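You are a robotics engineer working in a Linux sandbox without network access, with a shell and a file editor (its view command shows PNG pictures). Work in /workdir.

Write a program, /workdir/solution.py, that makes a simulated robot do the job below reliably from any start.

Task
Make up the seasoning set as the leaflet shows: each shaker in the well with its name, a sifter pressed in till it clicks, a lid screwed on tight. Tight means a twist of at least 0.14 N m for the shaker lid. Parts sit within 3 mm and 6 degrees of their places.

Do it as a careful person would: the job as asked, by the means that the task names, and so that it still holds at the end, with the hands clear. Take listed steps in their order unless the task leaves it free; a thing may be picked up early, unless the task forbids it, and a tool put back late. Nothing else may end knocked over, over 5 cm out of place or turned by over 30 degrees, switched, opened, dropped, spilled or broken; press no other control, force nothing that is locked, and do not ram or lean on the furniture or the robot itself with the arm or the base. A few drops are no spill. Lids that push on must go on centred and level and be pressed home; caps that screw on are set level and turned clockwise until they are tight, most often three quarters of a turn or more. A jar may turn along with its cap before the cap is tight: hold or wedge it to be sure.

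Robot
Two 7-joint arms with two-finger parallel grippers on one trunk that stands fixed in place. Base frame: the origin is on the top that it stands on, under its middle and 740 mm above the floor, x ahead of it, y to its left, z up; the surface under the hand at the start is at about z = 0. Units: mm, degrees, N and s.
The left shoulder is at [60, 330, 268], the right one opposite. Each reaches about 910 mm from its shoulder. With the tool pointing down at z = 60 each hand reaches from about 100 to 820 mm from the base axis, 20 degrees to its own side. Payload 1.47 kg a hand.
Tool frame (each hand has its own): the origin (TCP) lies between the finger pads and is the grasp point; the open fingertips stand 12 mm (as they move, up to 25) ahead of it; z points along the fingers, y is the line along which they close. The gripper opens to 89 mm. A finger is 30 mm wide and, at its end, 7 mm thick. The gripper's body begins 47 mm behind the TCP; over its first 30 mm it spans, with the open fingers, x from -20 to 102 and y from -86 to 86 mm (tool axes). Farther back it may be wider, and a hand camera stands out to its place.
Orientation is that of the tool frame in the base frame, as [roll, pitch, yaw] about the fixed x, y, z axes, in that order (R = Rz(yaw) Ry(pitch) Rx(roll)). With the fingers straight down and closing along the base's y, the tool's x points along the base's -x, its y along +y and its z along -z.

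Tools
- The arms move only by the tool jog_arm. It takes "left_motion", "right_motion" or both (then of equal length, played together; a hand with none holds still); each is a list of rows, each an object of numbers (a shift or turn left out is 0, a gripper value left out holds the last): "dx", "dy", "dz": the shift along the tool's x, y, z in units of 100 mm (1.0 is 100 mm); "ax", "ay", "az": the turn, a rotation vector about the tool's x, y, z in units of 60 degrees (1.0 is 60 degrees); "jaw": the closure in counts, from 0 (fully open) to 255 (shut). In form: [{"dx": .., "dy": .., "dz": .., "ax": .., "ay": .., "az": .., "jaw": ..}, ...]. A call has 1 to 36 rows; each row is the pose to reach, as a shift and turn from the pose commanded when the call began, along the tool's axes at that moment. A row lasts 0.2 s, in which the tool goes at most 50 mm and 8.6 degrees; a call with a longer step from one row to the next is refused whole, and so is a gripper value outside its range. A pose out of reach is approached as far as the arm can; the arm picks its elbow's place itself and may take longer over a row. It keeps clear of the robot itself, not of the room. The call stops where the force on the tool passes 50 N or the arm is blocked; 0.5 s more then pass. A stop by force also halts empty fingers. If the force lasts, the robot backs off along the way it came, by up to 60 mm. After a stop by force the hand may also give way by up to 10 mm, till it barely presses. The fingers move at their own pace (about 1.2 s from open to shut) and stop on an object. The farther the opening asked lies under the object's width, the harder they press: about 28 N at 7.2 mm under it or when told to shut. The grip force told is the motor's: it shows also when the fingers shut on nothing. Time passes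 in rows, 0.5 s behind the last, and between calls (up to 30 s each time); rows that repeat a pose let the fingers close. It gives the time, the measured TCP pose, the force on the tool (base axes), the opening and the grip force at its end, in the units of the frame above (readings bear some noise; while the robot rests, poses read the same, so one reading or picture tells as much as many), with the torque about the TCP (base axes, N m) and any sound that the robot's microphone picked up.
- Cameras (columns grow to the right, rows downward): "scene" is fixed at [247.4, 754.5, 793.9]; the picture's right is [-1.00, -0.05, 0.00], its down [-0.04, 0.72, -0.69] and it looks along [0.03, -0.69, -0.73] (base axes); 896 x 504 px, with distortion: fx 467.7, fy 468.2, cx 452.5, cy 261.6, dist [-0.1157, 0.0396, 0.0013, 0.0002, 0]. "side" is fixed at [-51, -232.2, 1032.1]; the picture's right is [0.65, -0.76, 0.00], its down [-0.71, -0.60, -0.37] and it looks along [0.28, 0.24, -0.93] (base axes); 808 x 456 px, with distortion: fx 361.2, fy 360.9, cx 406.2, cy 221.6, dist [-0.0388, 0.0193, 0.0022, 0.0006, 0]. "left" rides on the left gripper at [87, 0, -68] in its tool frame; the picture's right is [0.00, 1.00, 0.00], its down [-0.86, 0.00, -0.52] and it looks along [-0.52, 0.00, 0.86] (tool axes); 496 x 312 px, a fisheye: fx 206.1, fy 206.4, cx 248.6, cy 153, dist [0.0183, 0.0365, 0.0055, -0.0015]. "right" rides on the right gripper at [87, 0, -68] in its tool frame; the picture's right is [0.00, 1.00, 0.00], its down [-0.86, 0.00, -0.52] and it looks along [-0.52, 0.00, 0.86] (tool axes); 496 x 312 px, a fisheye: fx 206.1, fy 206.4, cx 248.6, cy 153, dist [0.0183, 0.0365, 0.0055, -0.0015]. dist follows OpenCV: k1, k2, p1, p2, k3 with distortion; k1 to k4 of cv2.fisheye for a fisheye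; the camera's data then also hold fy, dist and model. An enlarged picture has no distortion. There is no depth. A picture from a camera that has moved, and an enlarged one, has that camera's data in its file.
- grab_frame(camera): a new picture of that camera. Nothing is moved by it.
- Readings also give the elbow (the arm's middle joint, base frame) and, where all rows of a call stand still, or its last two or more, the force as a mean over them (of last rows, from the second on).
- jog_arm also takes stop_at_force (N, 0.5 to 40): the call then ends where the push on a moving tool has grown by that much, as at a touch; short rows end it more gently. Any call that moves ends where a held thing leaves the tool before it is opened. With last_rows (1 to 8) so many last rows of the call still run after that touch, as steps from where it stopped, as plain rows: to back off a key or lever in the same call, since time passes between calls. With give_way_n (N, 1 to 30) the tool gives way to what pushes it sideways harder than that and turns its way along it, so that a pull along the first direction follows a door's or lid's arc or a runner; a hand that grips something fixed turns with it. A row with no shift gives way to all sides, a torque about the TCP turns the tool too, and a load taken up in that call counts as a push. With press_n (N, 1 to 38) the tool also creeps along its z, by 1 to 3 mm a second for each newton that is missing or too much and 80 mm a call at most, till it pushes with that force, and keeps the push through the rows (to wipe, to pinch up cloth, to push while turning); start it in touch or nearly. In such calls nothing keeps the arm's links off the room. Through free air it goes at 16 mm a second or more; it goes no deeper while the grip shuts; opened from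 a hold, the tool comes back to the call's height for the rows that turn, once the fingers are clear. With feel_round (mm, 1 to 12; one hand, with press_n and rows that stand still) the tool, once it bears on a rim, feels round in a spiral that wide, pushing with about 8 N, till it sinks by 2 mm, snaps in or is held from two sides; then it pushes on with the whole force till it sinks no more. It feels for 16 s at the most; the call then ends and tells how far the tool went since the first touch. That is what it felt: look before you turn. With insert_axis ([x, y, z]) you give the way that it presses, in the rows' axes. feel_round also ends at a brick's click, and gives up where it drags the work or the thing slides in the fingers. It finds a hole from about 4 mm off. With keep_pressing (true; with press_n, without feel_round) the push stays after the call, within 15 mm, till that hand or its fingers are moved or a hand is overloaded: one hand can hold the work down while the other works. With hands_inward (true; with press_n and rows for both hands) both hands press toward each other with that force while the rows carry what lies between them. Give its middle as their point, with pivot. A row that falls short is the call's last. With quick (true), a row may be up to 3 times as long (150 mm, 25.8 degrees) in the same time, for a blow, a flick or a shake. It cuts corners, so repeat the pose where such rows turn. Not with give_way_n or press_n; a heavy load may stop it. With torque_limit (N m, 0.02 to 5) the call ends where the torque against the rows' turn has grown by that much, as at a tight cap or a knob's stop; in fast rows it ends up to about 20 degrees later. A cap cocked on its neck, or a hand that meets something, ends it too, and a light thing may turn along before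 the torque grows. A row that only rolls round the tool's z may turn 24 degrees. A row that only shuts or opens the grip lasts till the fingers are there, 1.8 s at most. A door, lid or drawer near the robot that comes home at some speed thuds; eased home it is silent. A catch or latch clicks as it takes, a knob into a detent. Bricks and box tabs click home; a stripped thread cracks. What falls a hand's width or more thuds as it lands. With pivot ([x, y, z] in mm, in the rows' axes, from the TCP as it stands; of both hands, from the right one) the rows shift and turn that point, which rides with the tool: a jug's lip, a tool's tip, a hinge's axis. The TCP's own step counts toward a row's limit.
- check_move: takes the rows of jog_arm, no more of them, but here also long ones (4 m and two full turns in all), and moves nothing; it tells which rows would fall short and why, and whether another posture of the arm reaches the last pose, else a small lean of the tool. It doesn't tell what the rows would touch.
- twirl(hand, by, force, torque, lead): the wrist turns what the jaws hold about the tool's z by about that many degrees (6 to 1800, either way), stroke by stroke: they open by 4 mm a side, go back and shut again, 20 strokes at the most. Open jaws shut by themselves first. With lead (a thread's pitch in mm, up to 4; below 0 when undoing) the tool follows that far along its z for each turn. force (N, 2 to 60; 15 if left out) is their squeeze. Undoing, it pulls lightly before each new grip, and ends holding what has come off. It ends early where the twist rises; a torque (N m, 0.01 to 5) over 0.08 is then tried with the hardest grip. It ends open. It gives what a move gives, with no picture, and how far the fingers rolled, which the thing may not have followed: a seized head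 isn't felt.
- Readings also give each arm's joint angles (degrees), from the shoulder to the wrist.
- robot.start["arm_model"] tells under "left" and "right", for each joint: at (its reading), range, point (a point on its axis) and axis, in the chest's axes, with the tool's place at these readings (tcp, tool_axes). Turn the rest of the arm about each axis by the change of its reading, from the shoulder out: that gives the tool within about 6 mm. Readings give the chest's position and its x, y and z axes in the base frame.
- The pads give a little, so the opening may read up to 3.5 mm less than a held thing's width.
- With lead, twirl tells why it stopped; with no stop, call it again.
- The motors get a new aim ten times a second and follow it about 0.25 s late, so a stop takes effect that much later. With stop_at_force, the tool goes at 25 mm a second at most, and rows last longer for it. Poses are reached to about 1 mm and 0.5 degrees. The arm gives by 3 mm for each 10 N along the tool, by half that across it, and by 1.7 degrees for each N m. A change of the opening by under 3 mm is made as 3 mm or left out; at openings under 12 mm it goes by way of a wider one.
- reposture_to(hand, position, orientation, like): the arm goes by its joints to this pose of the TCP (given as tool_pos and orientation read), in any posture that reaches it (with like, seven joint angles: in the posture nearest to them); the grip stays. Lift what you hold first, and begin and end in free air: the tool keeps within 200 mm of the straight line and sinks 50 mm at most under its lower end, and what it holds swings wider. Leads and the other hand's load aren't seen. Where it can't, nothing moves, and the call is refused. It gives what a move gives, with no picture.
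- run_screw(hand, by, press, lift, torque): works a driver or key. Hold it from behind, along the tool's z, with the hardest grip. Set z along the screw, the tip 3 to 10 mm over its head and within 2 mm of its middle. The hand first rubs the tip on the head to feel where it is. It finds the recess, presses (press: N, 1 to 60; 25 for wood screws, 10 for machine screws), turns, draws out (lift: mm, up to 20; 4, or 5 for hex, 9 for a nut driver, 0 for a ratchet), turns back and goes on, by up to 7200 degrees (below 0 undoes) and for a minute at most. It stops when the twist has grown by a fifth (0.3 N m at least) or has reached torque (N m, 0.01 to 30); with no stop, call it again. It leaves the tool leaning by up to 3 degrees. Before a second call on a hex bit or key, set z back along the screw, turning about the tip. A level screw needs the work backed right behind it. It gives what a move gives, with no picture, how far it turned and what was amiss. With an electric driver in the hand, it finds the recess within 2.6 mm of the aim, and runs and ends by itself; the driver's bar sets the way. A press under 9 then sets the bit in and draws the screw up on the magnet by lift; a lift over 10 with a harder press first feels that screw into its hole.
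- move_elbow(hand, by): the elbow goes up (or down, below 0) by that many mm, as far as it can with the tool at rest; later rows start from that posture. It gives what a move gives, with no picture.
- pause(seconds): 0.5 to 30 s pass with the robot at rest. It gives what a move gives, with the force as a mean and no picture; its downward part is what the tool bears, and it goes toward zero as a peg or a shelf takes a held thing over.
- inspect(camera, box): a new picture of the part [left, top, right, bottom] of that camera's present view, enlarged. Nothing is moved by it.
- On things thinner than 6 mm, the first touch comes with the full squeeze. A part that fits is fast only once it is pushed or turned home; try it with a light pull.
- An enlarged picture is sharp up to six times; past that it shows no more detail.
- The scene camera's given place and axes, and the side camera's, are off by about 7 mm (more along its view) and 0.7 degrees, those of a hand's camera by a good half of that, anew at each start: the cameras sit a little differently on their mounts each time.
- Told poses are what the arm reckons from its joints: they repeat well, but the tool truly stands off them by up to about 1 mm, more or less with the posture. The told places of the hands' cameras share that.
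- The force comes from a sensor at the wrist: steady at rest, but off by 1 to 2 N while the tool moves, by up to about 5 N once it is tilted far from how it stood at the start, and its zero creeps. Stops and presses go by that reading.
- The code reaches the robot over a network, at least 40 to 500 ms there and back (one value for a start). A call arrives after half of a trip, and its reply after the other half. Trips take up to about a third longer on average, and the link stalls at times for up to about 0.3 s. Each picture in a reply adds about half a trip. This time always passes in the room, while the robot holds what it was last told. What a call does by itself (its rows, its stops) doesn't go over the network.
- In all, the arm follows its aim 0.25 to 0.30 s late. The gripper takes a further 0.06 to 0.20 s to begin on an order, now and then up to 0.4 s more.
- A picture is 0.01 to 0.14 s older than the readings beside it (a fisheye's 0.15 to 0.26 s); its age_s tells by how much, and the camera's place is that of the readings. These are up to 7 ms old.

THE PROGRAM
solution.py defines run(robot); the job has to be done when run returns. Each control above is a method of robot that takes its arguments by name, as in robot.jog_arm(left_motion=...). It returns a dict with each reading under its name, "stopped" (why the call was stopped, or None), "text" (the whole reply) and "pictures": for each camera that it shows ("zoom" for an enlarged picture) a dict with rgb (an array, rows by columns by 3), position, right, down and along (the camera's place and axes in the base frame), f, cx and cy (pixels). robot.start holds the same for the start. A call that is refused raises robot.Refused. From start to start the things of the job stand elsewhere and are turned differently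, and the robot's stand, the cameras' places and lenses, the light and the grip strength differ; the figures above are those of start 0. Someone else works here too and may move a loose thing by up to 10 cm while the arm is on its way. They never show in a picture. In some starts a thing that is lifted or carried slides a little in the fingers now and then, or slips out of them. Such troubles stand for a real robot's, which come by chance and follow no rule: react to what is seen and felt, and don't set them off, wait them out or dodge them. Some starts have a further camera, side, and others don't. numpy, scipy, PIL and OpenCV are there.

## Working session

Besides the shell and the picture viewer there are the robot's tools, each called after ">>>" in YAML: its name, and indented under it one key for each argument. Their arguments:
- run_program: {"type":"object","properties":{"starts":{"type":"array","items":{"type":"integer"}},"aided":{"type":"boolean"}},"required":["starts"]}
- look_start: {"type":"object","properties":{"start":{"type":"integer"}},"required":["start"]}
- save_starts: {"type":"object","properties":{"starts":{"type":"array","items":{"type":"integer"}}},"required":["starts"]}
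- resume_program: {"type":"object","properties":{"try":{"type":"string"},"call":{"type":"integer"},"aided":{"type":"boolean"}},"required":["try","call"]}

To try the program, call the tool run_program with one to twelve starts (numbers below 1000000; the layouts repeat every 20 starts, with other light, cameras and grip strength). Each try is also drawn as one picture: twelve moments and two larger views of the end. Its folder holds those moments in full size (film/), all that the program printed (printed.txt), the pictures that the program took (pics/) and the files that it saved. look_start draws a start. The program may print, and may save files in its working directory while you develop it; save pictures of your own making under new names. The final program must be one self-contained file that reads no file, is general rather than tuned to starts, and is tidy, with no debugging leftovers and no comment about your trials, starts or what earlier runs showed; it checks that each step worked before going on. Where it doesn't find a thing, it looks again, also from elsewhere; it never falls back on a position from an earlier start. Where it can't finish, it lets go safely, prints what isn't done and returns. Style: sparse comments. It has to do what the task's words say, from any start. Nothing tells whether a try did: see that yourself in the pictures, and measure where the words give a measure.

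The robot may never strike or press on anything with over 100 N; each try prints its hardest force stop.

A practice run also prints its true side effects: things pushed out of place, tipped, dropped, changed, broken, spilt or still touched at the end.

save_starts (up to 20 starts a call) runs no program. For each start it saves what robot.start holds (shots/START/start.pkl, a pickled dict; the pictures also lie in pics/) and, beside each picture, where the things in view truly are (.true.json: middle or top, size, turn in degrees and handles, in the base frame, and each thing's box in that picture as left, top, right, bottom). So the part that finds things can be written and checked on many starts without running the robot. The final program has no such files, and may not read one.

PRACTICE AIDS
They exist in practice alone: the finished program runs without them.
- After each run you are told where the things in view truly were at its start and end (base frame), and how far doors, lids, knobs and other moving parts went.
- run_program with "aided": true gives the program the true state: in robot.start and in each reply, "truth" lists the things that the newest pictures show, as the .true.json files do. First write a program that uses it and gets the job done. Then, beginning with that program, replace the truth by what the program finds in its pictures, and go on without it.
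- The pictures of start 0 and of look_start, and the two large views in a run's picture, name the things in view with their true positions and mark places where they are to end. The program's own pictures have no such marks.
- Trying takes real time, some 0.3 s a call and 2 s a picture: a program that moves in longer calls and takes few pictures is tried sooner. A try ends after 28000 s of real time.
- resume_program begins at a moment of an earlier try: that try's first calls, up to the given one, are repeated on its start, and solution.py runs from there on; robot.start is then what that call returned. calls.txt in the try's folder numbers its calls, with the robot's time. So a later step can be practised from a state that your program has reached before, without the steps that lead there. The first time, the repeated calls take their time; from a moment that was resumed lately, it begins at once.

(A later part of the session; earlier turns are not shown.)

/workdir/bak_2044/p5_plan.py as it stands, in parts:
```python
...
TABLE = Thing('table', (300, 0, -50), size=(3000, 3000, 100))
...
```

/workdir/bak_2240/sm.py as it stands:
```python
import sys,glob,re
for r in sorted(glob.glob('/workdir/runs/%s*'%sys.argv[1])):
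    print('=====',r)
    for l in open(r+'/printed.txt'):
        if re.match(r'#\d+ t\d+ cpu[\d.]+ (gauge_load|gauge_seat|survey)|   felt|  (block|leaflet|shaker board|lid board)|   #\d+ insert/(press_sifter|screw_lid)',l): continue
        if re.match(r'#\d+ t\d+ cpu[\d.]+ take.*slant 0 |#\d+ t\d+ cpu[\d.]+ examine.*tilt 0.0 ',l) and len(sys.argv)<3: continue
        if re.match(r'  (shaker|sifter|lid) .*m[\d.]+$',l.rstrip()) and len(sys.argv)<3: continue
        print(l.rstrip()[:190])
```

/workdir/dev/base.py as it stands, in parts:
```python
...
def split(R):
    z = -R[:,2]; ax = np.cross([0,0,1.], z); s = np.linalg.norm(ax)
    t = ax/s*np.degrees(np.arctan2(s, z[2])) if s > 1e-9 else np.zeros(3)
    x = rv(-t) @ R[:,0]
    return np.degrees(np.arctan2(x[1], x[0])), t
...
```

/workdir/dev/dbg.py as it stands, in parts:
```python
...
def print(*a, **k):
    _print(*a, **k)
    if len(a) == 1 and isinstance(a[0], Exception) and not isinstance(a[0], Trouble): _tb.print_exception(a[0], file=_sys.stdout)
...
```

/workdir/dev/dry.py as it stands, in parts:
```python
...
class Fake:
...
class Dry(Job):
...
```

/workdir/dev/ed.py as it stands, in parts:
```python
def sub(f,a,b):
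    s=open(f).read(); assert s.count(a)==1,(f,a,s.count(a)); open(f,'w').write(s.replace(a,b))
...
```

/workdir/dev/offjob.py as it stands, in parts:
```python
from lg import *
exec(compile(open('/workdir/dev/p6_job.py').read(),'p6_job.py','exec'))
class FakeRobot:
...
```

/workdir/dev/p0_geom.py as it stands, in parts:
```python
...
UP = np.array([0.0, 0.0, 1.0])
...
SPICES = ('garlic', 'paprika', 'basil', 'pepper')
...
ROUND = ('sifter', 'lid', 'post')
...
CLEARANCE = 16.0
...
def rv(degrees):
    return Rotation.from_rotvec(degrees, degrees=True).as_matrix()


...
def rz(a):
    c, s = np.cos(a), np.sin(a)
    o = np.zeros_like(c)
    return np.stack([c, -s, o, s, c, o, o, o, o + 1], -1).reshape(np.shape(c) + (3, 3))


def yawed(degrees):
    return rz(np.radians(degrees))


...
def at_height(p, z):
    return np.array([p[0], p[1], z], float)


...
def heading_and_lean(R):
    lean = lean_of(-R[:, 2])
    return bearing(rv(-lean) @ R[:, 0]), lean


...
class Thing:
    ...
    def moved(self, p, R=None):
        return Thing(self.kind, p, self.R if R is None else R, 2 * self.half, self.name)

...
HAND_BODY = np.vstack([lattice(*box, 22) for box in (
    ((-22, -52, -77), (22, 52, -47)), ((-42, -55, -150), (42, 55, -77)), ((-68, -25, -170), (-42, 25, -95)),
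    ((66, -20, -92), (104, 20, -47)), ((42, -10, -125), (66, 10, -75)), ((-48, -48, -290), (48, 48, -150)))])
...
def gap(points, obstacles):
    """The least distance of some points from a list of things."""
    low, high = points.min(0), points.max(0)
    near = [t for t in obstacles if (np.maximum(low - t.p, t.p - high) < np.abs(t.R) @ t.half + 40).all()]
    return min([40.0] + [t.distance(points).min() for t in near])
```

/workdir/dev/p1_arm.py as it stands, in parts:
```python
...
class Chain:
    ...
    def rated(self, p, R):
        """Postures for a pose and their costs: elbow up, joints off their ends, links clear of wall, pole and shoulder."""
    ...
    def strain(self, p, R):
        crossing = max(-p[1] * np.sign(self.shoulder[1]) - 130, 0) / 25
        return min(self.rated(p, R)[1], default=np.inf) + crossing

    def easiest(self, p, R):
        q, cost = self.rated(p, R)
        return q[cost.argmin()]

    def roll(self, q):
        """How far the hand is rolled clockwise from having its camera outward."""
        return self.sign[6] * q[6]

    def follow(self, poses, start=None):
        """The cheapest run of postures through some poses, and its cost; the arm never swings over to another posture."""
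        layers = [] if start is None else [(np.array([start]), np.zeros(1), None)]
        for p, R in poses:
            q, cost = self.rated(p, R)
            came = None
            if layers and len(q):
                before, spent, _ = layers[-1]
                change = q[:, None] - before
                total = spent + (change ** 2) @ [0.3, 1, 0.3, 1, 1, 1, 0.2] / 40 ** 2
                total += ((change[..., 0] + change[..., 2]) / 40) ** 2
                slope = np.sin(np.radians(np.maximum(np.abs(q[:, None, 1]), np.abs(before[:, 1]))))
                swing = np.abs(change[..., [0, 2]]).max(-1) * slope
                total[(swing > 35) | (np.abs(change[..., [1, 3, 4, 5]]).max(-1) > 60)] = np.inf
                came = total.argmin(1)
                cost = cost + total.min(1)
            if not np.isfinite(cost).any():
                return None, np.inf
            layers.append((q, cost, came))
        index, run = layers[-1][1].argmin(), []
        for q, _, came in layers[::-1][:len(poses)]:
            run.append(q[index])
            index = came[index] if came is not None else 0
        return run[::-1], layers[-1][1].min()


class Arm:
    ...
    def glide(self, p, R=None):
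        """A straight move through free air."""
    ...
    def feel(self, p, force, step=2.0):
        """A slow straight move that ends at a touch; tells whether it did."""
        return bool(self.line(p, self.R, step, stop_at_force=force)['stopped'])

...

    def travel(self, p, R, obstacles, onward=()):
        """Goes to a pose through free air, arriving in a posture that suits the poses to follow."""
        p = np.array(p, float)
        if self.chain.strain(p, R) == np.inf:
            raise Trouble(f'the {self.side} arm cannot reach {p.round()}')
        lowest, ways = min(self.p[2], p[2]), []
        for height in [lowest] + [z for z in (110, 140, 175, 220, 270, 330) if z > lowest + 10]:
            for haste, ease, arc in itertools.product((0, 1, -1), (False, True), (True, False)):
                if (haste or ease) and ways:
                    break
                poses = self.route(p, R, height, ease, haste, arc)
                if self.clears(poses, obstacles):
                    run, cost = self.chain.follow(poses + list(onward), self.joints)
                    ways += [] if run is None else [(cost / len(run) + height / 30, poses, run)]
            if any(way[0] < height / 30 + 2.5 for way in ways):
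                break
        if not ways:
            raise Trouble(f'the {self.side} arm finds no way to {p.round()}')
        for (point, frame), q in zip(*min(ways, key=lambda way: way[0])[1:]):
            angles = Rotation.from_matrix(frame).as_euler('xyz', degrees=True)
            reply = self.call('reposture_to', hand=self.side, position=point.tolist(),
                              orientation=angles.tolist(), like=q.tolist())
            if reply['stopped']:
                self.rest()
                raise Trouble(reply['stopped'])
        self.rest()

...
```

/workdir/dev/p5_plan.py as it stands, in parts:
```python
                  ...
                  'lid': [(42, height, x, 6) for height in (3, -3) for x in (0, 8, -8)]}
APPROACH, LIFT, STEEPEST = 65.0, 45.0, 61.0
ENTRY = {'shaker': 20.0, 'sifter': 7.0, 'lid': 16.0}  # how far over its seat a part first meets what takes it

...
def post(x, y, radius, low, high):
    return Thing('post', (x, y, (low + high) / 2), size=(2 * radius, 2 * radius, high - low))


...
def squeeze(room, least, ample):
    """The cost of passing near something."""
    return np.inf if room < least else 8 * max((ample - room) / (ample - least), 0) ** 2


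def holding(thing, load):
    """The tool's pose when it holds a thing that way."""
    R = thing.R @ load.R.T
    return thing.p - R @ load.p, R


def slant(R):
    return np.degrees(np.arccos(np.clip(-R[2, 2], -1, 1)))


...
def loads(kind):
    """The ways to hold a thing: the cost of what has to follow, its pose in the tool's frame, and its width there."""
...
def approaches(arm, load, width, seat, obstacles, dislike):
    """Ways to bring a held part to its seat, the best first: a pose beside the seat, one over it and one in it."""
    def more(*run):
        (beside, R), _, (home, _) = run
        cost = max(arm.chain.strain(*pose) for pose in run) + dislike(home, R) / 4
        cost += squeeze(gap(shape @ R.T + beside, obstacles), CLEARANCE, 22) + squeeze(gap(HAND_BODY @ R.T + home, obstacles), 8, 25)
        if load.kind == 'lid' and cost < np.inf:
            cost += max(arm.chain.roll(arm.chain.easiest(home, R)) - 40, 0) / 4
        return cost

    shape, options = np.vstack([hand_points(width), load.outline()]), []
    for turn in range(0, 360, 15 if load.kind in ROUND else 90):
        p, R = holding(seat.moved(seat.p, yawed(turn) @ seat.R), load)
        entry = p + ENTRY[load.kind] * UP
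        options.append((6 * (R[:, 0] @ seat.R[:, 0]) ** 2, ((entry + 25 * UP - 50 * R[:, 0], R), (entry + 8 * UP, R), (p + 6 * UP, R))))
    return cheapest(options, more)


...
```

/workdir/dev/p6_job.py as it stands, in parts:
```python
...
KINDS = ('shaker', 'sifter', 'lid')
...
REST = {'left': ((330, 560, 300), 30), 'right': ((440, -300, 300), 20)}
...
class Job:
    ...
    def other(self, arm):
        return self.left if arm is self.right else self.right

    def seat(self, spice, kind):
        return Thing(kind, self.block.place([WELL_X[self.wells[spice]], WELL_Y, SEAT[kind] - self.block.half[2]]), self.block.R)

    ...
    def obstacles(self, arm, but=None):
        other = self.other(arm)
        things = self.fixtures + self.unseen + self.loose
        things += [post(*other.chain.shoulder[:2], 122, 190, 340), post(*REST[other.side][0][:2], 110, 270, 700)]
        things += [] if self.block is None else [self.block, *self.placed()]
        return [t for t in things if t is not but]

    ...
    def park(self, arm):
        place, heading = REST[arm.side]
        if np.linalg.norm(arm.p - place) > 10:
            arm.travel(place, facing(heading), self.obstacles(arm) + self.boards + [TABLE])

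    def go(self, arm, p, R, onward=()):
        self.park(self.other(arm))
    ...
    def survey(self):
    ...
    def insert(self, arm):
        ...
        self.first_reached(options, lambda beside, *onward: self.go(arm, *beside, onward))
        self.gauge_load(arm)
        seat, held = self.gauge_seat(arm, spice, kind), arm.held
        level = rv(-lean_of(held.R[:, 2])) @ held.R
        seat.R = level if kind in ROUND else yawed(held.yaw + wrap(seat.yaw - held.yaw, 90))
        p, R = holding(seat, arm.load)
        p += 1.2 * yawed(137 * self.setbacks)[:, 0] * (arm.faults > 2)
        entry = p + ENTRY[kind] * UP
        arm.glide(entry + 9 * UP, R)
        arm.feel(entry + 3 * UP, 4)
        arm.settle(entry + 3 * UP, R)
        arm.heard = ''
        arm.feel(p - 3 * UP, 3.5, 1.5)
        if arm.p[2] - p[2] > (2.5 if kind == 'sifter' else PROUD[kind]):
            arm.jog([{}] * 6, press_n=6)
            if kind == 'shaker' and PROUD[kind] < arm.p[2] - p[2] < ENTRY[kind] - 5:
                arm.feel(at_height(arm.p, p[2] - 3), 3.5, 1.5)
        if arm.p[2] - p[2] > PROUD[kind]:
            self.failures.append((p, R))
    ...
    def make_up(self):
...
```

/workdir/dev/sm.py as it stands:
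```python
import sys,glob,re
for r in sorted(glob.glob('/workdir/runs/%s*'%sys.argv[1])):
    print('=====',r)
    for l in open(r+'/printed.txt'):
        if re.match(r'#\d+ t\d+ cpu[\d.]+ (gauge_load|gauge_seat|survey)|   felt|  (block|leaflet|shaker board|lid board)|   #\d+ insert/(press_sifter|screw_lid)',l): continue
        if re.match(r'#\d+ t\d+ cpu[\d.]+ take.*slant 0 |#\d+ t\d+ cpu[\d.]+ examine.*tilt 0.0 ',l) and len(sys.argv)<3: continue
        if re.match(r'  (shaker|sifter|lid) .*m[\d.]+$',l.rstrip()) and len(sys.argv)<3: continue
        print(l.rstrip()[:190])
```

```bash
cd /workdir/dev; cat ed.py; python3 - <<'E'
exec(open('ed.py').read())
sub('p1_arm.py','''    def follow(self, poses, start=None):
        """The cheapest run of postures through some poses, and its cost; the arm never swings over to another posture."""
        layers = [] if start is None else [(np.array([start]), np.zeros(1), None)]
        for p, R in poses:
            q, cost = self.rated(p, R)
            came = None
            if layers and len(q):
                before, spent, _ = layers[-1]
                change = q[:, None] - before
                total = spent + (change ** 2) @ [0.3, 1, 0.3, 1, 1, 1, 0.2] / 40 ** 2
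                total += ((change[..., 0] + change[..., 2]) / 40) ** 2
                slope = np.sin(np.radians(np.maximum(np.abs(q[:, None, 1]), np.abs(before[:, 1]))))
                swing = np.abs(change[..., [0, 2]]).max(-1) * slope
                total[(swing > 35) | (np.abs(change[..., [1, 3, 4, 5]]).max(-1) > 60)] = np.inf
                came = total.argmin(1)
                cost = cost + total.min(1)
            if not np.isfinite(cost).any():
                return None, np.inf
            layers.append((q, cost, came))
        index, run = layers[-1][1].argmin(), []
        for q, _, came in layers[::-1][:len(poses)]:
            run.append(q[index])
            index = came[index] if came is not None else 0
        return run[::-1], layers[-1][1].min()
''','''    def follow(self, poses, start, square=False):
        """The cheapest run of postures through some poses, and its cost; the arm never swings over to another posture.

        With square, it ends with the shoulder's bulges pointing sideways, out of the other arm's way."""
        before, spent, layers = np.array([start]), np.zeros(1), []
        for p, R in poses:
            q, cost = self.rated(p, R)
            change = q[:, None] - before
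            total = spent + (change ** 2) @ [0.3, 1, 0.3, 1, 1, 1, 0.2] / 40 ** 2
            total += ((change[..., 0] + change[..., 2]) / 40) ** 2
            slope = np.sin(np.radians(np.maximum(np.abs(q[:, None, 1]), np.abs(before[:, 1]))))
            swing = np.abs(change[..., [0, 2]]).max(-1) * slope
            total[(swing > 35) | (np.abs(change[..., [1, 3, 4, 5]]).max(-1) > 60)] = np.inf
            if not np.isfinite(total).any():
                return None, np.inf
            before, spent = q, cost + total.min(1)
            layers.append((q, total.argmin(1)))
        spent += square * (before[:, 0] / 10) ** 2
        index, run = spent.argmin(), []
        for q, came in layers[::-1]:
            run.append(q[index])
            index = came[index]
        return run[::-1], spent.min()
''')
sub('p1_arm.py','def travel(self, p, R, obstacles, onward=()):','def travel(self, p, R, obstacles, onward=(), square=False):')
sub('p1_arm.py','self.chain.follow(poses + list(onward), self.joints)','self.chain.follow(poses + list(onward), self.joints, square)')
sub('p6_job.py','self.obstacles(arm) + self.boards + [TABLE])\n\n    def go','self.obstacles(arm) + self.boards + [TABLE], square=True)\n\n    def go')
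sub('p6_job.py','things += [post(*other.chain.shoulder[:2], 122, 190, 340), post(*REST[other.side][0][:2], 110, 270, 700)]',
 "things += [Thing('post', other.chain.shoulder, rv([90, 0, 0]), (120, 120, 250)), post(*REST[other.side][0][:2], 110, 270, 700)]")
sub('p5_plan.py','''        if load.kind == 'lid' and cost < np.inf:
            cost += max(arm.chain.roll(arm.chain.easiest(home, R)) - 40, 0) / 4
''','''        if load.kind == 'lid' and cost < np.inf:
            cost += max(arm.chain.roll(arm.chain.easiest(home, R)) - 15, 0) / 4
            swept = HAND_BODY @ (rz(np.radians(np.arange(0, -STROKE, -15))) @ R).transpose(0, 2, 1) + home
            cost += squeeze(gap(swept.reshape(-1, 3), obstacles), 5, 20)
''')
sub('p5_plan.py','APPROACH, LIFT, STEEPEST = 65.0, 45.0, 61.0','APPROACH, LIFT, STEEPEST = 65.0, 45.0, 61.0\nSTROKE = 170  # how far the hand swings round as it tightens a lid')
E
cat > t_19.py <<'E'
import sys; A=sys.argv[1:]; sys.argv=sys.argv[:1]
exec(open('dry.py').read().split("if __name__")[0])
for n in map(int,A):
  f=Fake(n); j=Dry(f,None); j.survey(); j.park(j.left); j.park(j.right); print(n,j.left.joints,j.right.joints)
  j.stacks={s:['shaker','sifter'] for s in SPICES}; j.loose=[]
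  for spice in SPICES:
    for kind in KINDS:
      _,load,width=loads(kind)[0]
      print(spice,kind,j.seat(spice,kind).p,[[(float(round(c,1)),round(heading_and_lean(o[0][1])[0])) for c,o in itertools.islice(approaches(a,load,width,j.seat(spice,kind),j.obstacles(a),j.disfavour),3)] for a in j.arms])
E
timeout 500 python3 t_19.py 19 8 17
```

```text
def sub(f,a,b):
    s=open(f).read(); assert s.count(a)==1,(f,a,s.count(a)); open(f,'w').write(s.replace(a,b))
def redef(f,name,text,indent=''):
    """replace a def (up to the next def/class/comment block at the same or lower indent)"""
    import re
    L=open(f).read().split('\n')
    i=[k for k,l in enumerate(L) if l.startswith(indent+'def '+name+'(')]; assert len(i)==1,(name,i)
    i=i[0]; j=i+1
    while j<len(L) and (not L[j].strip() or L[j].startswith(indent+' ')): j+=1
    while not L[j-1].strip(): j-=1
    L[i:j]=text.strip('\n').split('\n') if text else []
    open(f,'w').write('\n'.join(L))
19 [ -1. -29. -31. 128. -15.  78.   4.] [  3. -19.   2. 124.   1.  75. -16.]
garlic shaker [235. 312.  46.] [[], []]
garlic sifter [235. 312.  80.] [[], [(8.8, 139), (10.3, 124), (11.5, -146)]]
garlic lid [235. 312.  80.] [[], [(8.8, 139), (10.3, 124), (11.8, 109)]]
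paprika shaker [221. 239.  46.] [[], []]
paprika sifter [221. 239.  80.] [[(9.1, -176), (9.8, -161), (9.9, 19)], [(4.9, -176), (6.5, -161), (6.8, 169)]]
paprika lid [221. 239.  80.] [[], [(6.5, -176), (7.6, 124), (8.1, -161)]]
basil shaker [207. 165.  46.] [[], []]
basil sifter [207. 165.  80.] [[(2.5, 169), (2.9, -176), (2.9, 154)], [(1.7, 169), (1.9, 154), (1.9, -176)]]
basil lid [207. 165.  80.] [[(3.3, 4), (3.9, -11), (4.4, 19)], [(1.4, 169), (1.8, 154), (1.9, -176)]]
pepper shaker [192.  91.  46.] [[], []]
pepper sifter [192.  91.  80.] [[(0.0, 169), (0.1, -11), (0.4, -176)], [(0.0, -11), (0.0, 169), (0.4, 154)]]
pepper lid [192.  91.  80.] [[(0.1, -11), (0.4, 4), (0.7, -26)], [(0.0, 169), (0.4, -176), (0.4, 154)]]
8 [ -1. -29. -31. 128. -15.  78.   4.] [  3. -19.   2. 124.   1.  75. -16.]
garlic shaker [225. 315.  46.] [[], []]
garlic sifter [225. 315.  80.] [[], [(10.6, -147), (11.6, 138), (11.9, 123)]]
garlic lid [225. 315.  80.] [[], [(11.7, 138), (11.9, 123), (13.0, 78)]]
paprika shaker [229. 240.  46.] [[], []]
paprika sifter [229. 240.  80.] [[(6.3, -177), (6.7, -162), (7.3, 18)], [(4.5, -177), (5.4, 168), (5.4, -162)]]
paprika lid [229. 240.  80.] [[(7.7, 18), (8.7, 33), (10.3, 48)], [(4.5, -177), (5.4, 168), (5.4, -162)]]
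basil shaker [233. 165.  46.] [[], []]
basil sifter [233. 165.  80.] [[(1.0, -177), (1.4, -162), (1.4, 168)], [(1.5, -177), (1.8, 168), (2.4, -162)]]
basil lid [233. 165.  80.] [[(1.6, 18), (1.7, 3), (2.7, 33)], [(1.5, -177), (1.8, 168), (2.4, -162)]]
pepper shaker [237.  90.  46.] [[], []]
pepper sifter [237.  90.  80.] [[(0.0, 3), (0.0, -177), (0.4, 168)], [(0.0, 3), (0.0, -177), (0.4, -162)]]
pepper lid [237.  90.  80.] [[(0.0, 3), (0.4, -12), (0.4, 18)], [(0.0, -177), (0.4, -162), (0.4, 168)]]
17 [ -1. -29. -31. 128. -15.  78.   4.] [  3. -19.   2. 124.   1.  75. -16.]
garlic shaker [267. 302.  46.] [[], []]
garlic sifter [267. 302.  80.] [[(4.2, -165), (4.4, 180), (4.8, 165)], [(6.9, 0), (6.9, 180), (7.3, 15)]]
garlic lid [267. 302.  80.] [[(5.5, 165), (5.8, 150), (6.5, 15)], [(6.9, 180), (7.3, 165), (7.8, -165)]]
paprika shaker [267. 228.  46.] [[], []]
paprika sifter [267. 228.  80.] [[(1.6, 180), (2.0, -165), (2.3, 165)], [(3.9, 0), (3.9, 180), (4.3, 165)]]
paprika lid [267. 228.  80.] [[(3.1, 15), (3.4, 30), (3.5, 0)], [(3.9, 180), (4.3, 165), (4.8, -165)]]
basil shaker [267. 152.  46.] [[], []]
basil sifter [267. 152.  80.] [[(0.0, 180), (0.3, 0), (0.4, -165)], [(0.9, 0), (0.9, 180), (1.3, 165)]]
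basil lid [267. 152.  80.] [[(0.2, 0), (0.4, 15), (0.9, -15)], [(0.9, 180), (1.3, 165), (1.8, -165)]]
pepper shaker [267.  78.  46.] [[], []]
pepper sifter [267.  78.  80.] [[(0.0, 180), (0.0, 0), (0.4, -165)], [(0.0, 180), (0.1, 0), (0.4, 165)]]
pepper lid [267.  78.  80.] [[(0.0, 0), (0.4, 15), (0.4, -15)], [(0.0, 180), (0.4, 165), (0.4, -165)]]
```

```bash
cd /workdir/dev; python3 - <<'E'
exec(open('ed.py').read())
sub('p5_plan.py','''        cost += squeeze(gap(shape @ R.T + beside, obstacles), CLEARANCE, 22) + squeeze(gap(HAND_BODY @ R.T + home, obstacles), 8, 25)
''','''        cost += squeeze(gap(shape @ R.T + beside, obstacles), CLEARANCE, 22)
        cost += squeeze(min(gap(HAND_BODY @ R.T + home + rise * UP, obstacles) for rise in (0, LIFT)), 8, 25)
''')
E
cat > t_map.py <<'E'
import sys; A=sys.argv[1:]; sys.argv=sys.argv[:1]
exec(open('dry.py').read().split("if __name__")[0])
f=Fake(8); j=Dry(f,None); j.survey(); j.loose=[]
for y in (240,280,315,350):
  for x in (185,195,205,215,225,245):
    j.block=Thing('block',(x-12,y-112.5,15),yawed(-90)); out=[]
    for k,kind in enumerate(KINDS):
      j.stacks={s:list(KINDS[:k+(s!='garlic')]) for s in SPICES}
      _,load,width=loads(kind)[0]
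      out.append([[(float(round(c,1)),round(heading_and_lean(o[0][1])[0])) for c,o in itertools.islice(approaches(a,load,width,j.seat('garlic',kind),j.obstacles(a),j.disfavour),1)] for a in j.arms])
    print(j.seat('garlic','lid').p,out)
E
timeout 550 python3 t_map.py
```

```text
[185. 240.  80.] [[[], []], [[], []], [[], []]]
[195. 240.  80.] [[[], []], [[], [(12.0, 90)]], [[], []]]
[205. 240.  80.] [[[], [(10.3, 180)]], [[], [(10.6, 90)]], [[], [(12.3, 90)]]]
[215. 240.  80.] [[[], [(6.3, 180)]], [[], [(8.9, -135)]], [[], [(9.7, 120)]]]
[225. 240.  80.] [[[], [(4.5, 180)]], [[(6.9, 180)], [(8.9, 120)]], [[(10.5, 15)], [(9.1, 120)]]]
[245. 240.  80.] [[[(5.2, 180)], [(4.4, 180)]], [[(4.2, 180)], [(4.5, 180)]], [[(5.6, 15)], [(4.4, 180)]]]
[185. 280.  80.] [[[], []], [[], []], [[], []]]
[195. 280.  80.] [[[], []], [[], [(16.0, 90)]], [[], []]]
[205. 280.  80.] [[[], []], [[], [(12.2, 90)]], [[], [(13.9, 90)]]]
[215. 280.  80.] [[[], [(16.6, -90)]], [[], [(10.5, 120)]], [[], [(10.7, 120)]]]
[225. 280.  80.] [[[], [(16.3, -90)]], [[], [(10.5, 120)]], [[], [(10.7, 120)]]]
[245. 280.  80.] [[[(12.7, 180)], [(6.6, 180)]], [[(6.7, -165)], [(6.6, 180)]], [[(8.6, 30)], [(6.6, 180)]]]
[185. 315.  80.] [[[], []], [[], []], [[], []]]
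[195. 315.  80.] [[[], []], [[], [(21.6, 90)]], [[], []]]
[205. 315.  80.] [[[], [(24.3, -90)]], [[], [(13.6, 90)]], [[], [(19.3, 90)]]]
[215. 315.  80.] [[[], [(20.3, -90)]], [[], [(12.4, 120)]], [[], [(12.9, 120)]]]
[225. 315.  80.] [[[], [(22.2, -90)]], [[], [(11.1, 135)]], [[], [(10.7, 135)]]]
[245. 315.  80.] [[[], [(10.1, 180)]], [[(9.8, -150)], [(9.3, 150)]], [[], [(9.3, 150)]]]
[185. 350.  80.] [[[], []], [[], []], [[], []]]
[195. 350.  80.] [[[], []], [[], [(23.4, 105)]], [[], []]]
[205. 350.  80.] [[[], []], [[], [(15.1, 105)]], [[], [(20.1, 105)]]]
[215. 350.  80.] [[[], []], [[], [(13.3, 120)]], [[], [(13.7, 120)]]]
[225. 350.  80.] [[[], []], [[], [(12.5, 135)]], [[], [(12.1, 135)]]]
[245. 350.  80.] [[[], []], [[(9.3, 150)], [(10.3, 150)]], [[(12.8, 150)], [(10.3, 150)]]]
```

```bash
cd /workdir/dev; python3 - <<'E'
exec(open('ed.py').read())
sub('p5_plan.py','''        cost += squeeze(gap(shape @ R.T + beside, obstacles), CLEARANCE, 22)
''','''        cost += 3 * squeeze(gap(shape @ R.T + beside, obstacles), 10, 22)
''')
sub('p5_plan.py','''    for turn in range(0, 360, 15 if load.kind in ROUND else 90):
        p, R = holding(seat.moved(seat.p, yawed(turn) @ seat.R), load)
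        entry = p + ENTRY[load.kind] * UP
        options.append((6 * (R[:, 0] @ seat.R[:, 0]) ** 2, ((entry + 25 * UP - 50 * R[:, 0], R), (entry + 8 * UP, R), (p + 6 * UP, R))))
''','''    for turn, rise in itertools.product(range(0, 360, 15), (25,)) if load.kind in ROUND else itertools.product(range(0, 360, 90), (25, 75)):
        p, R = holding(seat.moved(seat.p, yawed(turn) @ seat.R), load)
        over = p + (ENTRY[load.kind] + rise) * UP
        options.append((6 * (R[:, 0] @ seat.R[:, 0]) ** 2 + rise / 25, ((over - 50 * R[:, 0], R), (over, R), (p + 6 * UP, R))))
''')
sub('p5_plan.py','''    for turn, rise in itertools.product(range(0, 360, 15), (25,)) if load.kind in ROUND else itertools.product(range(0, 360, 90), (25, 75)):
''','''    step, rises = (15, [25]) if load.kind in ROUND else (90, [25, 75])
    for turn, rise in itertools.product(range(0, 360, step), rises):
''')
sub('p6_job.py','''        arm.glide(entry + 9 * UP, R)
        arm.feel(entry + 3 * UP, 4)
''','''        arm.glide(at_height(entry, arm.p[2]), R)
        arm.feel(entry + 3 * UP, 4, 4)
''')
E
(timeout 500 python3 dry.py 8 19 3 > a.txt 2>&1 &) ; cat > t_prof.py <<'E'
import sys,cProfile,pstats,signal; A=sys.argv[1:]; sys.argv=sys.argv[:1]
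exec(open('dry.py').read().split("if __name__")[0])
f=Fake(int(A[0])); j=Dry(f,None)
def h(*a): raise KeyboardInterrupt
signal.signal(signal.SIGALRM,h); signal.alarm(240)
pr=cProfile.Profile(); pr.enable()
try: j.make_up()
except KeyboardInterrupt: pass
pr.disable(); print(j.stacks,j.notes); pstats.Stats(pr).sort_stats('cumtime').print_stats(22)
E
timeout 400 python3 t_prof.py 1 2>&1 | cut -c1-170 | uniq -c | head -80; cat a.txt
```

```text
      1 the right arm finds no way to [-101. -255.  176.]
      1     at sifter [ 275. -165.   16.] tilt 0
      1 {'garlic': ['shaker', 'sifter', 'lid'], 'paprika': ['shaker', 'sifter', 'lid'], 'basil': ['shaker', 'sifter', 'lid'], 'pepper': ['shaker', 'sifter', 'lid']} ['l basil@[39
      1          24927313 function calls (24913834 primitive calls) in 66.706 seconds
      1 
      1    Ordered by: cumulative time
      1    List reduced from 402 to 22 due to restriction <22>
      1 
      1    ncalls  tottime  percall  cumtime  percall filename:lineno(function)
      1         1    0.000    0.000   66.707   66.707 /workdir/dev/p6_job.py:472(make_up)
      1        30    0.000    0.000   66.706    2.224 <string>:67(attempt)
      1        30    0.000    0.000   66.705    2.224 /workdir/dev/p6_job.py:458(attempt)
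      1        29    0.040    0.001   62.697    2.162 /workdir/dev/p6_job.py:441(advance)
      1        68    0.002    0.000   37.895    0.557 /workdir/dev/p6_job.py:80(first_reached)
      1       613    0.158    0.000   35.493    0.058 /workdir/dev/p5_plan.py:26(cheapest)
      1        15    0.019    0.001   34.687    2.312 /workdir/dev/p6_job.py:242(fetch)
      1    105944    8.074    0.000   30.543    0.000 /workdir/dev/p0_geom.py:191(gap)
      1       105    0.002    0.000   25.946    0.247 /workdir/dev/p6_job.py:75(go)
      1       112    0.056    0.000   25.925    0.231 /workdir/dev/p1_arm.py:237(travel)
      1     20808    0.802    0.000   23.317    0.001 /workdir/dev/p5_plan.py:102(more)
      1       173    0.000    0.000   23.011    0.133 {built-in method builtins.next}
      1     16300    2.389    0.000   22.654    0.001 /workdir/dev/p1_arm.py:48(rated)
      1        40    0.001    0.000   18.072    0.452 /workdir/dev/p6_job.py:94(look)
      1      2627    0.946    0.000   17.686    0.007 /workdir/dev/p1_arm.py:224(clears)
      1     12100    0.097    0.000   16.942    0.001 /workdir/dev/p1_arm.py:64(strain)
      1        15    0.000    0.000   16.718    1.115 <string>:59(examine)
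      1   2556653   15.794    0.000   15.794    0.000 {method 'reduce' of 'numpy.ufunc' objects}
      1     16463    6.090    0.000   15.239    0.001 /workdir/dev/p1_arm.py:18(postures)
      1    173566    2.665    0.000   14.878    0.000 /workdir/dev/p0_geom.py:145(distance)
      1        15    0.007    0.000   14.869    0.991 /workdir/dev/p6_job.py:101(look_round)
      1        58    0.000    0.000   13.347    0.230 /workdir/dev/p6_job.py:96(<lambda>)
      2 
```

```bash
cd /workdir/dev; cat > t_v.py <<'E'
import sys; A=sys.argv[1:]; sys.argv=sys.argv[:1]
exec(open('dry.py').read().split("if __name__")[0])
f=Fake(int(A[0])); j=Dry(f,np.random.default_rng(int(A[0])) if '-r' in A else None)
tr=Arm.travel
def travel(s,p,R,*a,**k):
    import traceback
    w=[x.name for x in traceback.extract_stack() if x.name in('look','fetch','insert','put_down','park','sweep')]
    try: tr(s,p,R,*a,**k); print(w[-1],s.side,np.array(p,float),'h%.0f s%.0f'%(heading_and_lean(R)[0],slant(R)),s.joints) if '-v' in A else 0
    except Trouble as e: print('  FAIL',w[-1],s.side,'from',s.p,'h%.0f'%heading_and_lean(s.R)[0],s.joints,'to',np.array(p,float),'h%.0f s%.0f'%(heading_and_lean(R)[0],slant(R)),s.chain.easiest(p,R) if s.chain.strain(p,R)<99 else None); raise
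Arm.travel=travel
j.make_up(); print(j.notes,f.bad)
E
timeout 400 python3 t_v.py 1 -v | tail -90 | head -70; cat a.txt
```

```text
fetch left [341. 502. 133.] h-23 s0 [-30. -19.  -1. 153.  -1.  46. -54.]
insert left [336. 259. 113.] h173 s0 [  54.  -34.  -42.  161.  -30.   49. -150.]
look left [299. 475. 162.] h-15 s0 [-24. -35.  -7. 159.  -5.  56. -42.]
look left [270. 458. 162.] h-105 s0 [ -25.  -44.   -6.  164.   -5.   60. -132.]
fetch left [276. 481. 133.] h95 s0 [-38. -35.   3. 165.   3.  51.  58.]
insert left [327. 185. 113.] h173 s0 [  51.  -24.  -24.  159.  -14.   44. -148.]
look left [298. 347. 162.] h-30 s0 [ -4. -46.  -0. 165.  -0.  61. -34.]
look left [289. 380. 162.] h60 s0 [-15. -47.   2. 166.   2.  61.  46.]
fetch left [277. 359. 133.] h-74 s0 [ -1. -49.  -8. 172.  -7.  58. -76.]
insert left [210.  48. 113.] h-7 s0 [ 59. -19.   3. 157.   1.  42.  54.]
look left [409. 375. 137.] h-60 s0 [  5. -15. -12. 149.  -4.  46. -64.]
look left [418. 408. 137.] h30 s0 [-11. -12.  -1. 146.  -0.  46.  18.]
fetch left [403. 371.  93.] h-76 s20 [ -6.  -6.   9. 148. -26.  46. -54.]
put_down left [440. 476.  86.] h-90 s68 [ -56.   38.   13.  105.   36.   91. -150.]
look left [463. 459. 152.] h-15 s0 [ -4.  -3. -13. 134.  -1.  49. -32.]
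look left [434. 442. 152.] h-105 s0 [  -7.   -9.  -10.  140.   -2.   49. -120.]
fetch left [440. 465. 123.] h-90 s0 [   3.   -4.  -22.  140.   -2.   44. -108.]
insert left [318. 110. 113.] h173 s0 [  62.  -15.  -22.  153.   -9.   42. -140.]
look left [ 293. -127.  132.] h-105 s0 [ 63.  15.  -0. 115.   0.  50. -42.]
look left [ 322. -110.  132.] h-15 s0 [ 68.  15.  -9. 115.   3.  50.  42.]
fetch left [ 299. -104.  105.] h-65 s0 [ 62.  14.  -1. 121.   0.  45.  -4.]
insert left [336. 272. 136.] h-172 s0 [  33.  -33.  -22.  161.  -15.   51. -148.]
look left [ 197. -116.  132.] h-105 s0 [ 56.   7.  17. 126.  -3.  48. -30.]
look left [226. -99. 132.] h-15 s0 [ 67.   6.   2. 127.  -0.  47.  54.]
fetch left [203. -93. 105.] h-165 s0 [ 74.   6.  -3. 132.   0.  42. -94.]
insert left [327. 185. 136.] h173 s0 [  50.  -27.  -22.  157.  -13.   49. -148.]
look left [ 263. -186.  132.] h-120 s0 [ 70.  22.  -2. 105.   1.  53. -52.]
look left [ 254. -153.  132.] h150 s0 [  69.   16.   -0.  114.    0.   51. -142.]
fetch left [ 275. -165.  105.] h75 s0 [ 71.  22.  -5. 110.   2.  48. 140.]
insert left [219. 122. 136.] h-7 s0 [ 53. -36.  -1. 165.  -1.  52.  46.]
park left [330. 560. 300.] h30 s0 [ -1. -29. -31. 128. -15.  78.   4.]
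look right [  86. -173.  107.] h45 s20 [ 10. -72.  60. 166.  49.  98. -22.]
  FAIL look right from [  86. -173.  107.] h45 [ 10. -72.  60. 166.  49.  98. -22.] to [  -2. -173.  107.] h135 s20 [-12.  53. 128. 165. -38.  82.  18.]
  FAIL look right from [  86. -173.  107.] h45 [ 10. -72.  60. 166.  49.  98. -22.] to [ -12. -186.  107.] h150 s20 [-11.  52. 135. 168. -36.  81.   8.]
  FAIL look right from [  86. -173.  107.] h45 [ 10. -72.  60. 166.  49.  98. -22.] to [ -15. -160.  216.] h135 s0 [ -9.  83. 144. 160. -36.  99.  24.]
  FAIL look right from [  86. -173.  107.] h45 [ 10. -72.  60. 166.  49.  98. -22.] to [ -46. -166.  138.] h150 s20 [-14.  40. 145. 160. -25.  78.   2.]
  FAIL look right from [  86. -173.  107.] h45 [ 10. -72.  60. 166.  49.  98. -22.] to [ -18. -201.  107.] h165 s20 [-11.  53. 143. 171. -34.  80.  -2.]
  FAIL look right from [  86. -173.  107.] h45 [ 10. -72.  60. 166.  49.  98. -22.] to [ -86. -143.  176.] h150 s20 [155. -28. -20. 149. -13.  78.  -6.]
  FAIL look right from [  86. -173.  107.] h45 [ 10. -72.  60. 166.  49.  98. -22.] to [-101. -179.  176.] h165 s20 [ -1.  37. 148. 152. -22.  82.  -2.]
  FAIL look right from [  86. -173.  107.] h45 [ 10. -72.  60. 166.  49.  98. -22.] to [-101. -255.  176.] h-165 s20 [-149.  -55.  -37.  158.  -31.   93.    2.]
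the right arm finds no way to [-101. -255.  176.]
    at sifter [ 275. -165.   16.] tilt 0
  FAIL look right from [  86. -173.  107.] h45 [ 10. -72.  60. 166.  49.  98. -22.] to [ -12. -186.  107.] h150 s20 [-11.  52. 135. 168. -36.  81.   8.]
  FAIL look right from [  86. -173.  107.] h45 [ 10. -72.  60. 166.  49.  98. -22.] to [  -2. -173.  107.] h135 s20 [-12.  53. 128. 165. -38.  82.  18.]
  FAIL look right from [  86. -173.  107.] h45 [ 10. -72.  60. 166.  49.  98. -22.] to [ -46. -166.  138.] h150 s20 [-14.  40. 145. 160. -25.  78.   2.]
  FAIL look right from [  86. -173.  107.] h45 [ 10. -72.  60. 166.  49.  98. -22.] to [ -18. -201.  107.] h165 s20 [-11.  53. 143. 171. -34.  80.  -2.]
  FAIL look right from [  86. -173.  107.] h45 [ 10. -72.  60. 166.  49.  98. -22.] to [ -15. -160.  216.] h135 s0 [ -9.  83. 144. 160. -36.  99.  24.]
  FAIL look right from [  86. -173.  107.] h45 [ 10. -72.  60. 166.  49.  98. -22.] to [ -86. -143.  176.] h150 s20 [155. -28. -20. 149. -13.  78.  -6.]
look right [  73. -163.  107.] h60 s20 [  9. -82.  66. 162.  53. 106. -36.]
  FAIL look right from [  73. -163.  107.] h60 [  9. -82.  66. 162.  53. 106. -36.] to [ -12. -186.  107.] h150 s20 [-11.  52. 135. 168. -36.  81.   8.]
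  FAIL look right from [  73. -163.  107.] h60 [  9. -82.  66. 162.  53. 106. -36.] to [ -46. -166.  138.] h150 s20 [-14.  40. 145. 160. -25.  78.   2.]
  FAIL look right from [  73. -163.  107.] h60 [  9. -82.  66. 162.  53. 106. -36.] to [  -2. -173.  107.] h135 s20 [-12.  53. 128. 165. -38.  82.  18.]
  FAIL look right from [  73. -163.  107.] h60 [  9. -82.  66. 162.  53. 106. -36.] to [ -28. -176.  216.] h150 s0 [-10.  81. 148. 162. -31.  96.  10.]
  FAIL look right from [  73. -163.  107.] h60 [  9. -82.  66. 162.  53. 106. -36.] to [ -56. -191.  138.] h165 s20 [ -6.  45. 147. 163. -27.  80.  -2.]
look right [ 185. -255.  176.] h-15 s20 [ 10. -54.   4. 165.  12.  87.  24.]
  FAIL fetch right from [ 185. -255.  176.] h-15 [ 10. -54.   4. 165.  12.  87.  24.] to [  20. -189.   88.] h128 s30 [-14.  39. 126. 164. -32.  79.  16.]
  FAIL fetch right from [ 185. -255.  176.] h-15 [ 10. -54.   4. 165.  12.  87.  24.] to [  13. -195.   88.] h143 s30 [-16.  36. 136. 166. -30.  77.   6.]
  FAIL fetch right from [ 185. -255.  176.] h-15 [ 10. -54.   4. 165.  12.  87.  24.] to [  64. -188.   88.] h53 s30 [ 13. -57.  65. 164.  45.  92. -22.]
  FAIL fetch right from [ 185. -255.  176.] h-15 [ 10. -54.   4. 165.  12.  87.  24.] to [  20. -189.   88.] h128 s30 [-14.  39. 126. 164. -32.  79.  16.]
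  FAIL fetch right from [ 185. -255.  176.] h-15 [ 10. -54.   4. 165.  12.  87.  24.] to [  -4. -199.   81.] h-22 s40 [-147.  -64.  -80.  157.  -51.  105. -150.]
  FAIL fetch right from [ 185. -255.  176.] h-15 [ 10. -54.   4. 165.  12.  87.  24.] to [  64. -188.   88.] h53 s30 [ 13. -57.  65. 164.  45.  92. -22.]
  FAIL fetch right from [ 185. -255.  176.] h-15 [ 10. -54.   4. 165.  12.  87.  24.] to [ -14. -194.   71.] h-22 s50 [-130.   14.  -88.  154.   -3.   73.  160.]
  FAIL fetch right from [ 185. -255.  176.] h-15 [ 10. -54.   4. 165.  12.  87.  24.] to [ -18. -210.   71.] h-7 s50 [ 80. -10.  72. 158. -10.  72. 162.]
  FAIL fetch right from [ 185. -255.  176.] h-15 [ 10. -54.   4. 165.  12.  87.  24.] to [ -28. -208.   59.] h-7 s60 [-150.   19.  -54.  150.   -5.   75.  160.]
park right [ 440. -300.  300.] h20 s0 [  3. -19.   2. 124.   1.  75. -16.]
fetch left [  84. -161.   59.] h-127 s60 [  67.   19.    5.  139.  110.   48. -156.]
put_down left [ 291. -120.   81.] h-0 s60 [ 93.  24. -11. 125. -76.  58. 144.]
look left [ 329. -120.  131.] h0 s0 [ 49.  17.  11. 113.  -4.  51.  62.]
look left [305. -96. 131.] h90 s0 [ 71.  11. -11. 120.   3.  49. 148.]
fetch left [ 305. -120.  104.] h75 s0 [ 69.  17.  -8. 117.   3.  46. 134.]
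```

```bash
cd /workdir/dev; cat a.txt; python3 - <<'E'
import json,glob
for n in range(20):
    th={}
    for f in glob.glob(f'/workdir/shots/{n}/pics/*.true.json'):
        for t in json.load(open(f))['things']: th[(t['name'],tuple(t['centre']))]=t
    print(n,[(t['name'].split()[-1][:3],[round(x) for x in t['centre']],round(t['tilt'])) for t in th.values() if t['name'].split()[-1] in('sifter','lid','shaker') and (t['tilt']>2 or t['centre'][2]<{'sifter':14,'lid':18,'shaker':44}[t['name'].split()[-1]])])
E
python3 sm.py 020_start201 | grep -v done: | uniq -c | cut -c1-220 | head -40
```

```text
0 [('sha', [447, 426, 21], 90), ('sif', [126, -240, 6], 0), ('lid', [220, -321, 16], 20)]
1 [('sha', [397, 396, 21], 90), ('sif', [42, -217, 6], 0), ('lid', [377, -55, 16], 20)]
2 [('sif', [180, -50, 6], 0)]
3 [('lid', [193, -274, 10], 0)]
4 [('lid', [197, -297, 15], 16), ('lid', [434, -120, 18], 25)]
5 [('sif', [218, 73, 6], 0), ('sif', [114, -216, 6], 0), ('lid', [430, 0, 16], 18)]
6 [('lid', [109, -228, 10], 0), ('lid', [230, -282, 17], 24)]
7 [('sha', [314, 575, 21], 90), ('sif', [53, -179, 6], 0), ('lid', [172, -271, 17], 21), ('lid', [244, -282, 18], 25), ('lid', [337, -282, 17], 24)]
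8 [('lid', [85, -215, 10], 0), ('lid', [344, -205, 16], 20), ('lid', [284, 3, 17], 24), ('lid', [184, -236, 16], 20)]
9 [('lid', [161, -273, 15], 17), ('lid', [346, -285, 17], 20)]
10 [('lid', [181, -221, 10], 0), ('lid', [386, -230, 19], 28)]
11 [('sha', [247, 532, 21], 90), ('lid', [183, -321, 10], 0), ('lid', [274, -336, 16], 20), ('lid', [398, -334, 17], 22)]
12 [('sha', [472, 244, 29], 74), ('sif', [346, -149, 12], 44), ('lid', [188, -308, 10], 0)]
13 [('sha', [417, 511, 21], 90), ('sha', [203, 575, 21], 90), ('sif', [80, 10, 6], 0)]
14 [('sha', [424, 389, 43], 21), ('lid', [420, -330, 17], 21)]
15 [('sha', [429, 268, 21], 90), ('sha', [249, 528, 21], 90), ('lid', [199, -311, 15], 16), ('lid', [403, -96, 17], 22), ('lid', [444, -191, 17], 22)]
16 [('lid', [205, -194, 17], 21)]
17 [('sha', [394, 486, 37], 54), ('sha', [345, 337, 21], 90), ('sif', [112, -189, 6], 0)]
18 [('sif', [179, -295, 6], 0)]
19 [('sha', [357, 506, 21], 90), ('sif', [266, 1, 12], 42), ('lid', [75, -215, 10], 0)]
      1 ===== /workdir/runs/020_start201
      1   doubts
      1 #221 t393 cpu1.1 examine: left basil [397.  397.3  22.1] tilt 90.1 yaw -160.5 s1.00 m0.79 | truth basil shaker d=[-0.   1.3  1.1] tilt 90 yaw -76.0
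      1 #236 t424 cpu0.2 put_down: basil [409.7 464.7  21. ] tilt 90.0 yaw -60.0 s0.00 m0.00 slant 0
      1 #243 t436 cpu1.3 examine: left basil [410.3 465.5  21.3] tilt 89.7 yaw 125.7 s1.17 m0.98 | truth basil shaker d=[0.3 1.5 0.3] tilt 90 yaw 30.0
      1 #252 t456 cpu0.0 take: left p [407.1 470.5  31. ] head 120 slant 30 w 41.9 seen m0.76 load [-0.3  0.  11.4] lean [ 0. 60.]
      1 #261 t476 cpu0.9 put_down: basil [410.1 465.2  36. ] tilt 0.0 yaw -90.0 s0.00 m0.00 slant 60
      1 #442 t817 cpu0.0 take: right p [  48.7 -204.2   27.9] head -112 slant 60 w 33.7 seen m0.91 load [-11.    0.   23.5] lean [ 0. 60.]
      1 #458 t849 cpu1.1 put_down: sifter [ 304.9 -119.4   15.5] tilt 0.0 yaw 150.0 s0.00 m0.00 slant 60
      1 #521 t967 cpu0.0 take: left p [ 212.2 -253.7   39.3] head 52 slant 20 w 41.6 seen m0.89 load [ 0.7  0.  20.3] lean [  0. -20.]
      1 #533 t993 cpu0.9 put_down: lid [ 200. -135.   20.] tilt 0.0 yaw 60.0 s0.00 m0.00 slant 20
      1 #641 t1301 cpu1.4 examine: right lid [376.4 -56.5  15.7] tilt 155.2 yaw 86.0 s1.18 m0.50 | truth shaker lid d=[-0.6 -1.5 -0.3] tilt 20 yaw 34.0
      1 #657 t1332 cpu0.0 take: left p [375.8 -55.2  32.4] head -127 slant 25 w 40.9 seen m0.78 load [ 5.9  0.  15.8] lean [ -0. 130.]
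      1 #665 t1351 cpu0.6 put_down: lid [ 350.  -105.5   31. ] tilt 90.0 yaw -90.0 s0.00 m0.00 slant 40
      1 #674 t1366 cpu1.8 examine: left lid [ 349.7 -104.7   32.2] tilt 90.0 yaw 90.9 s0.79 m0.78 | truth shaker lid d=[0.7 1.3 1.2] tilt 90 yaw 90.0
      1 #683 t1386 cpu0.0 take: left p [ 328.1 -103.8   43.9] head -179 slant 30 w 40.3 seen m0.67 load [-9.9 -0.  19.1] lean [ 0. 60.]
      1 #691 t1405 cpu1.0 put_down: lid [ 335.1 -120.    20. ] tilt 0.0 yaw -15.0 s0.00 m0.00 slant 60
      1 the fingers did not get round the lid
      1 the lid is not where it was thought to be
      1 #727 t1472 cpu7.7 seek: lid swept False
      1   lid [ 276.4 -100.4   20. ] tilt 1.0 yaw -2.8 s0.86 m0.65 | truth shaker lid d=[ 0.4 -1.4  0. ] tilt 0 yaw -10.0
      1   lid [ 338.5 -285.3   24.8] tilt 90.5 yaw -177.5 s0.77 m0.66 | truth shaker lid d=[  62.5 -186.3    4.8] tilt 0 yaw -10.0
      1 calls 777 pictures 115 real 849 cpu 119
```

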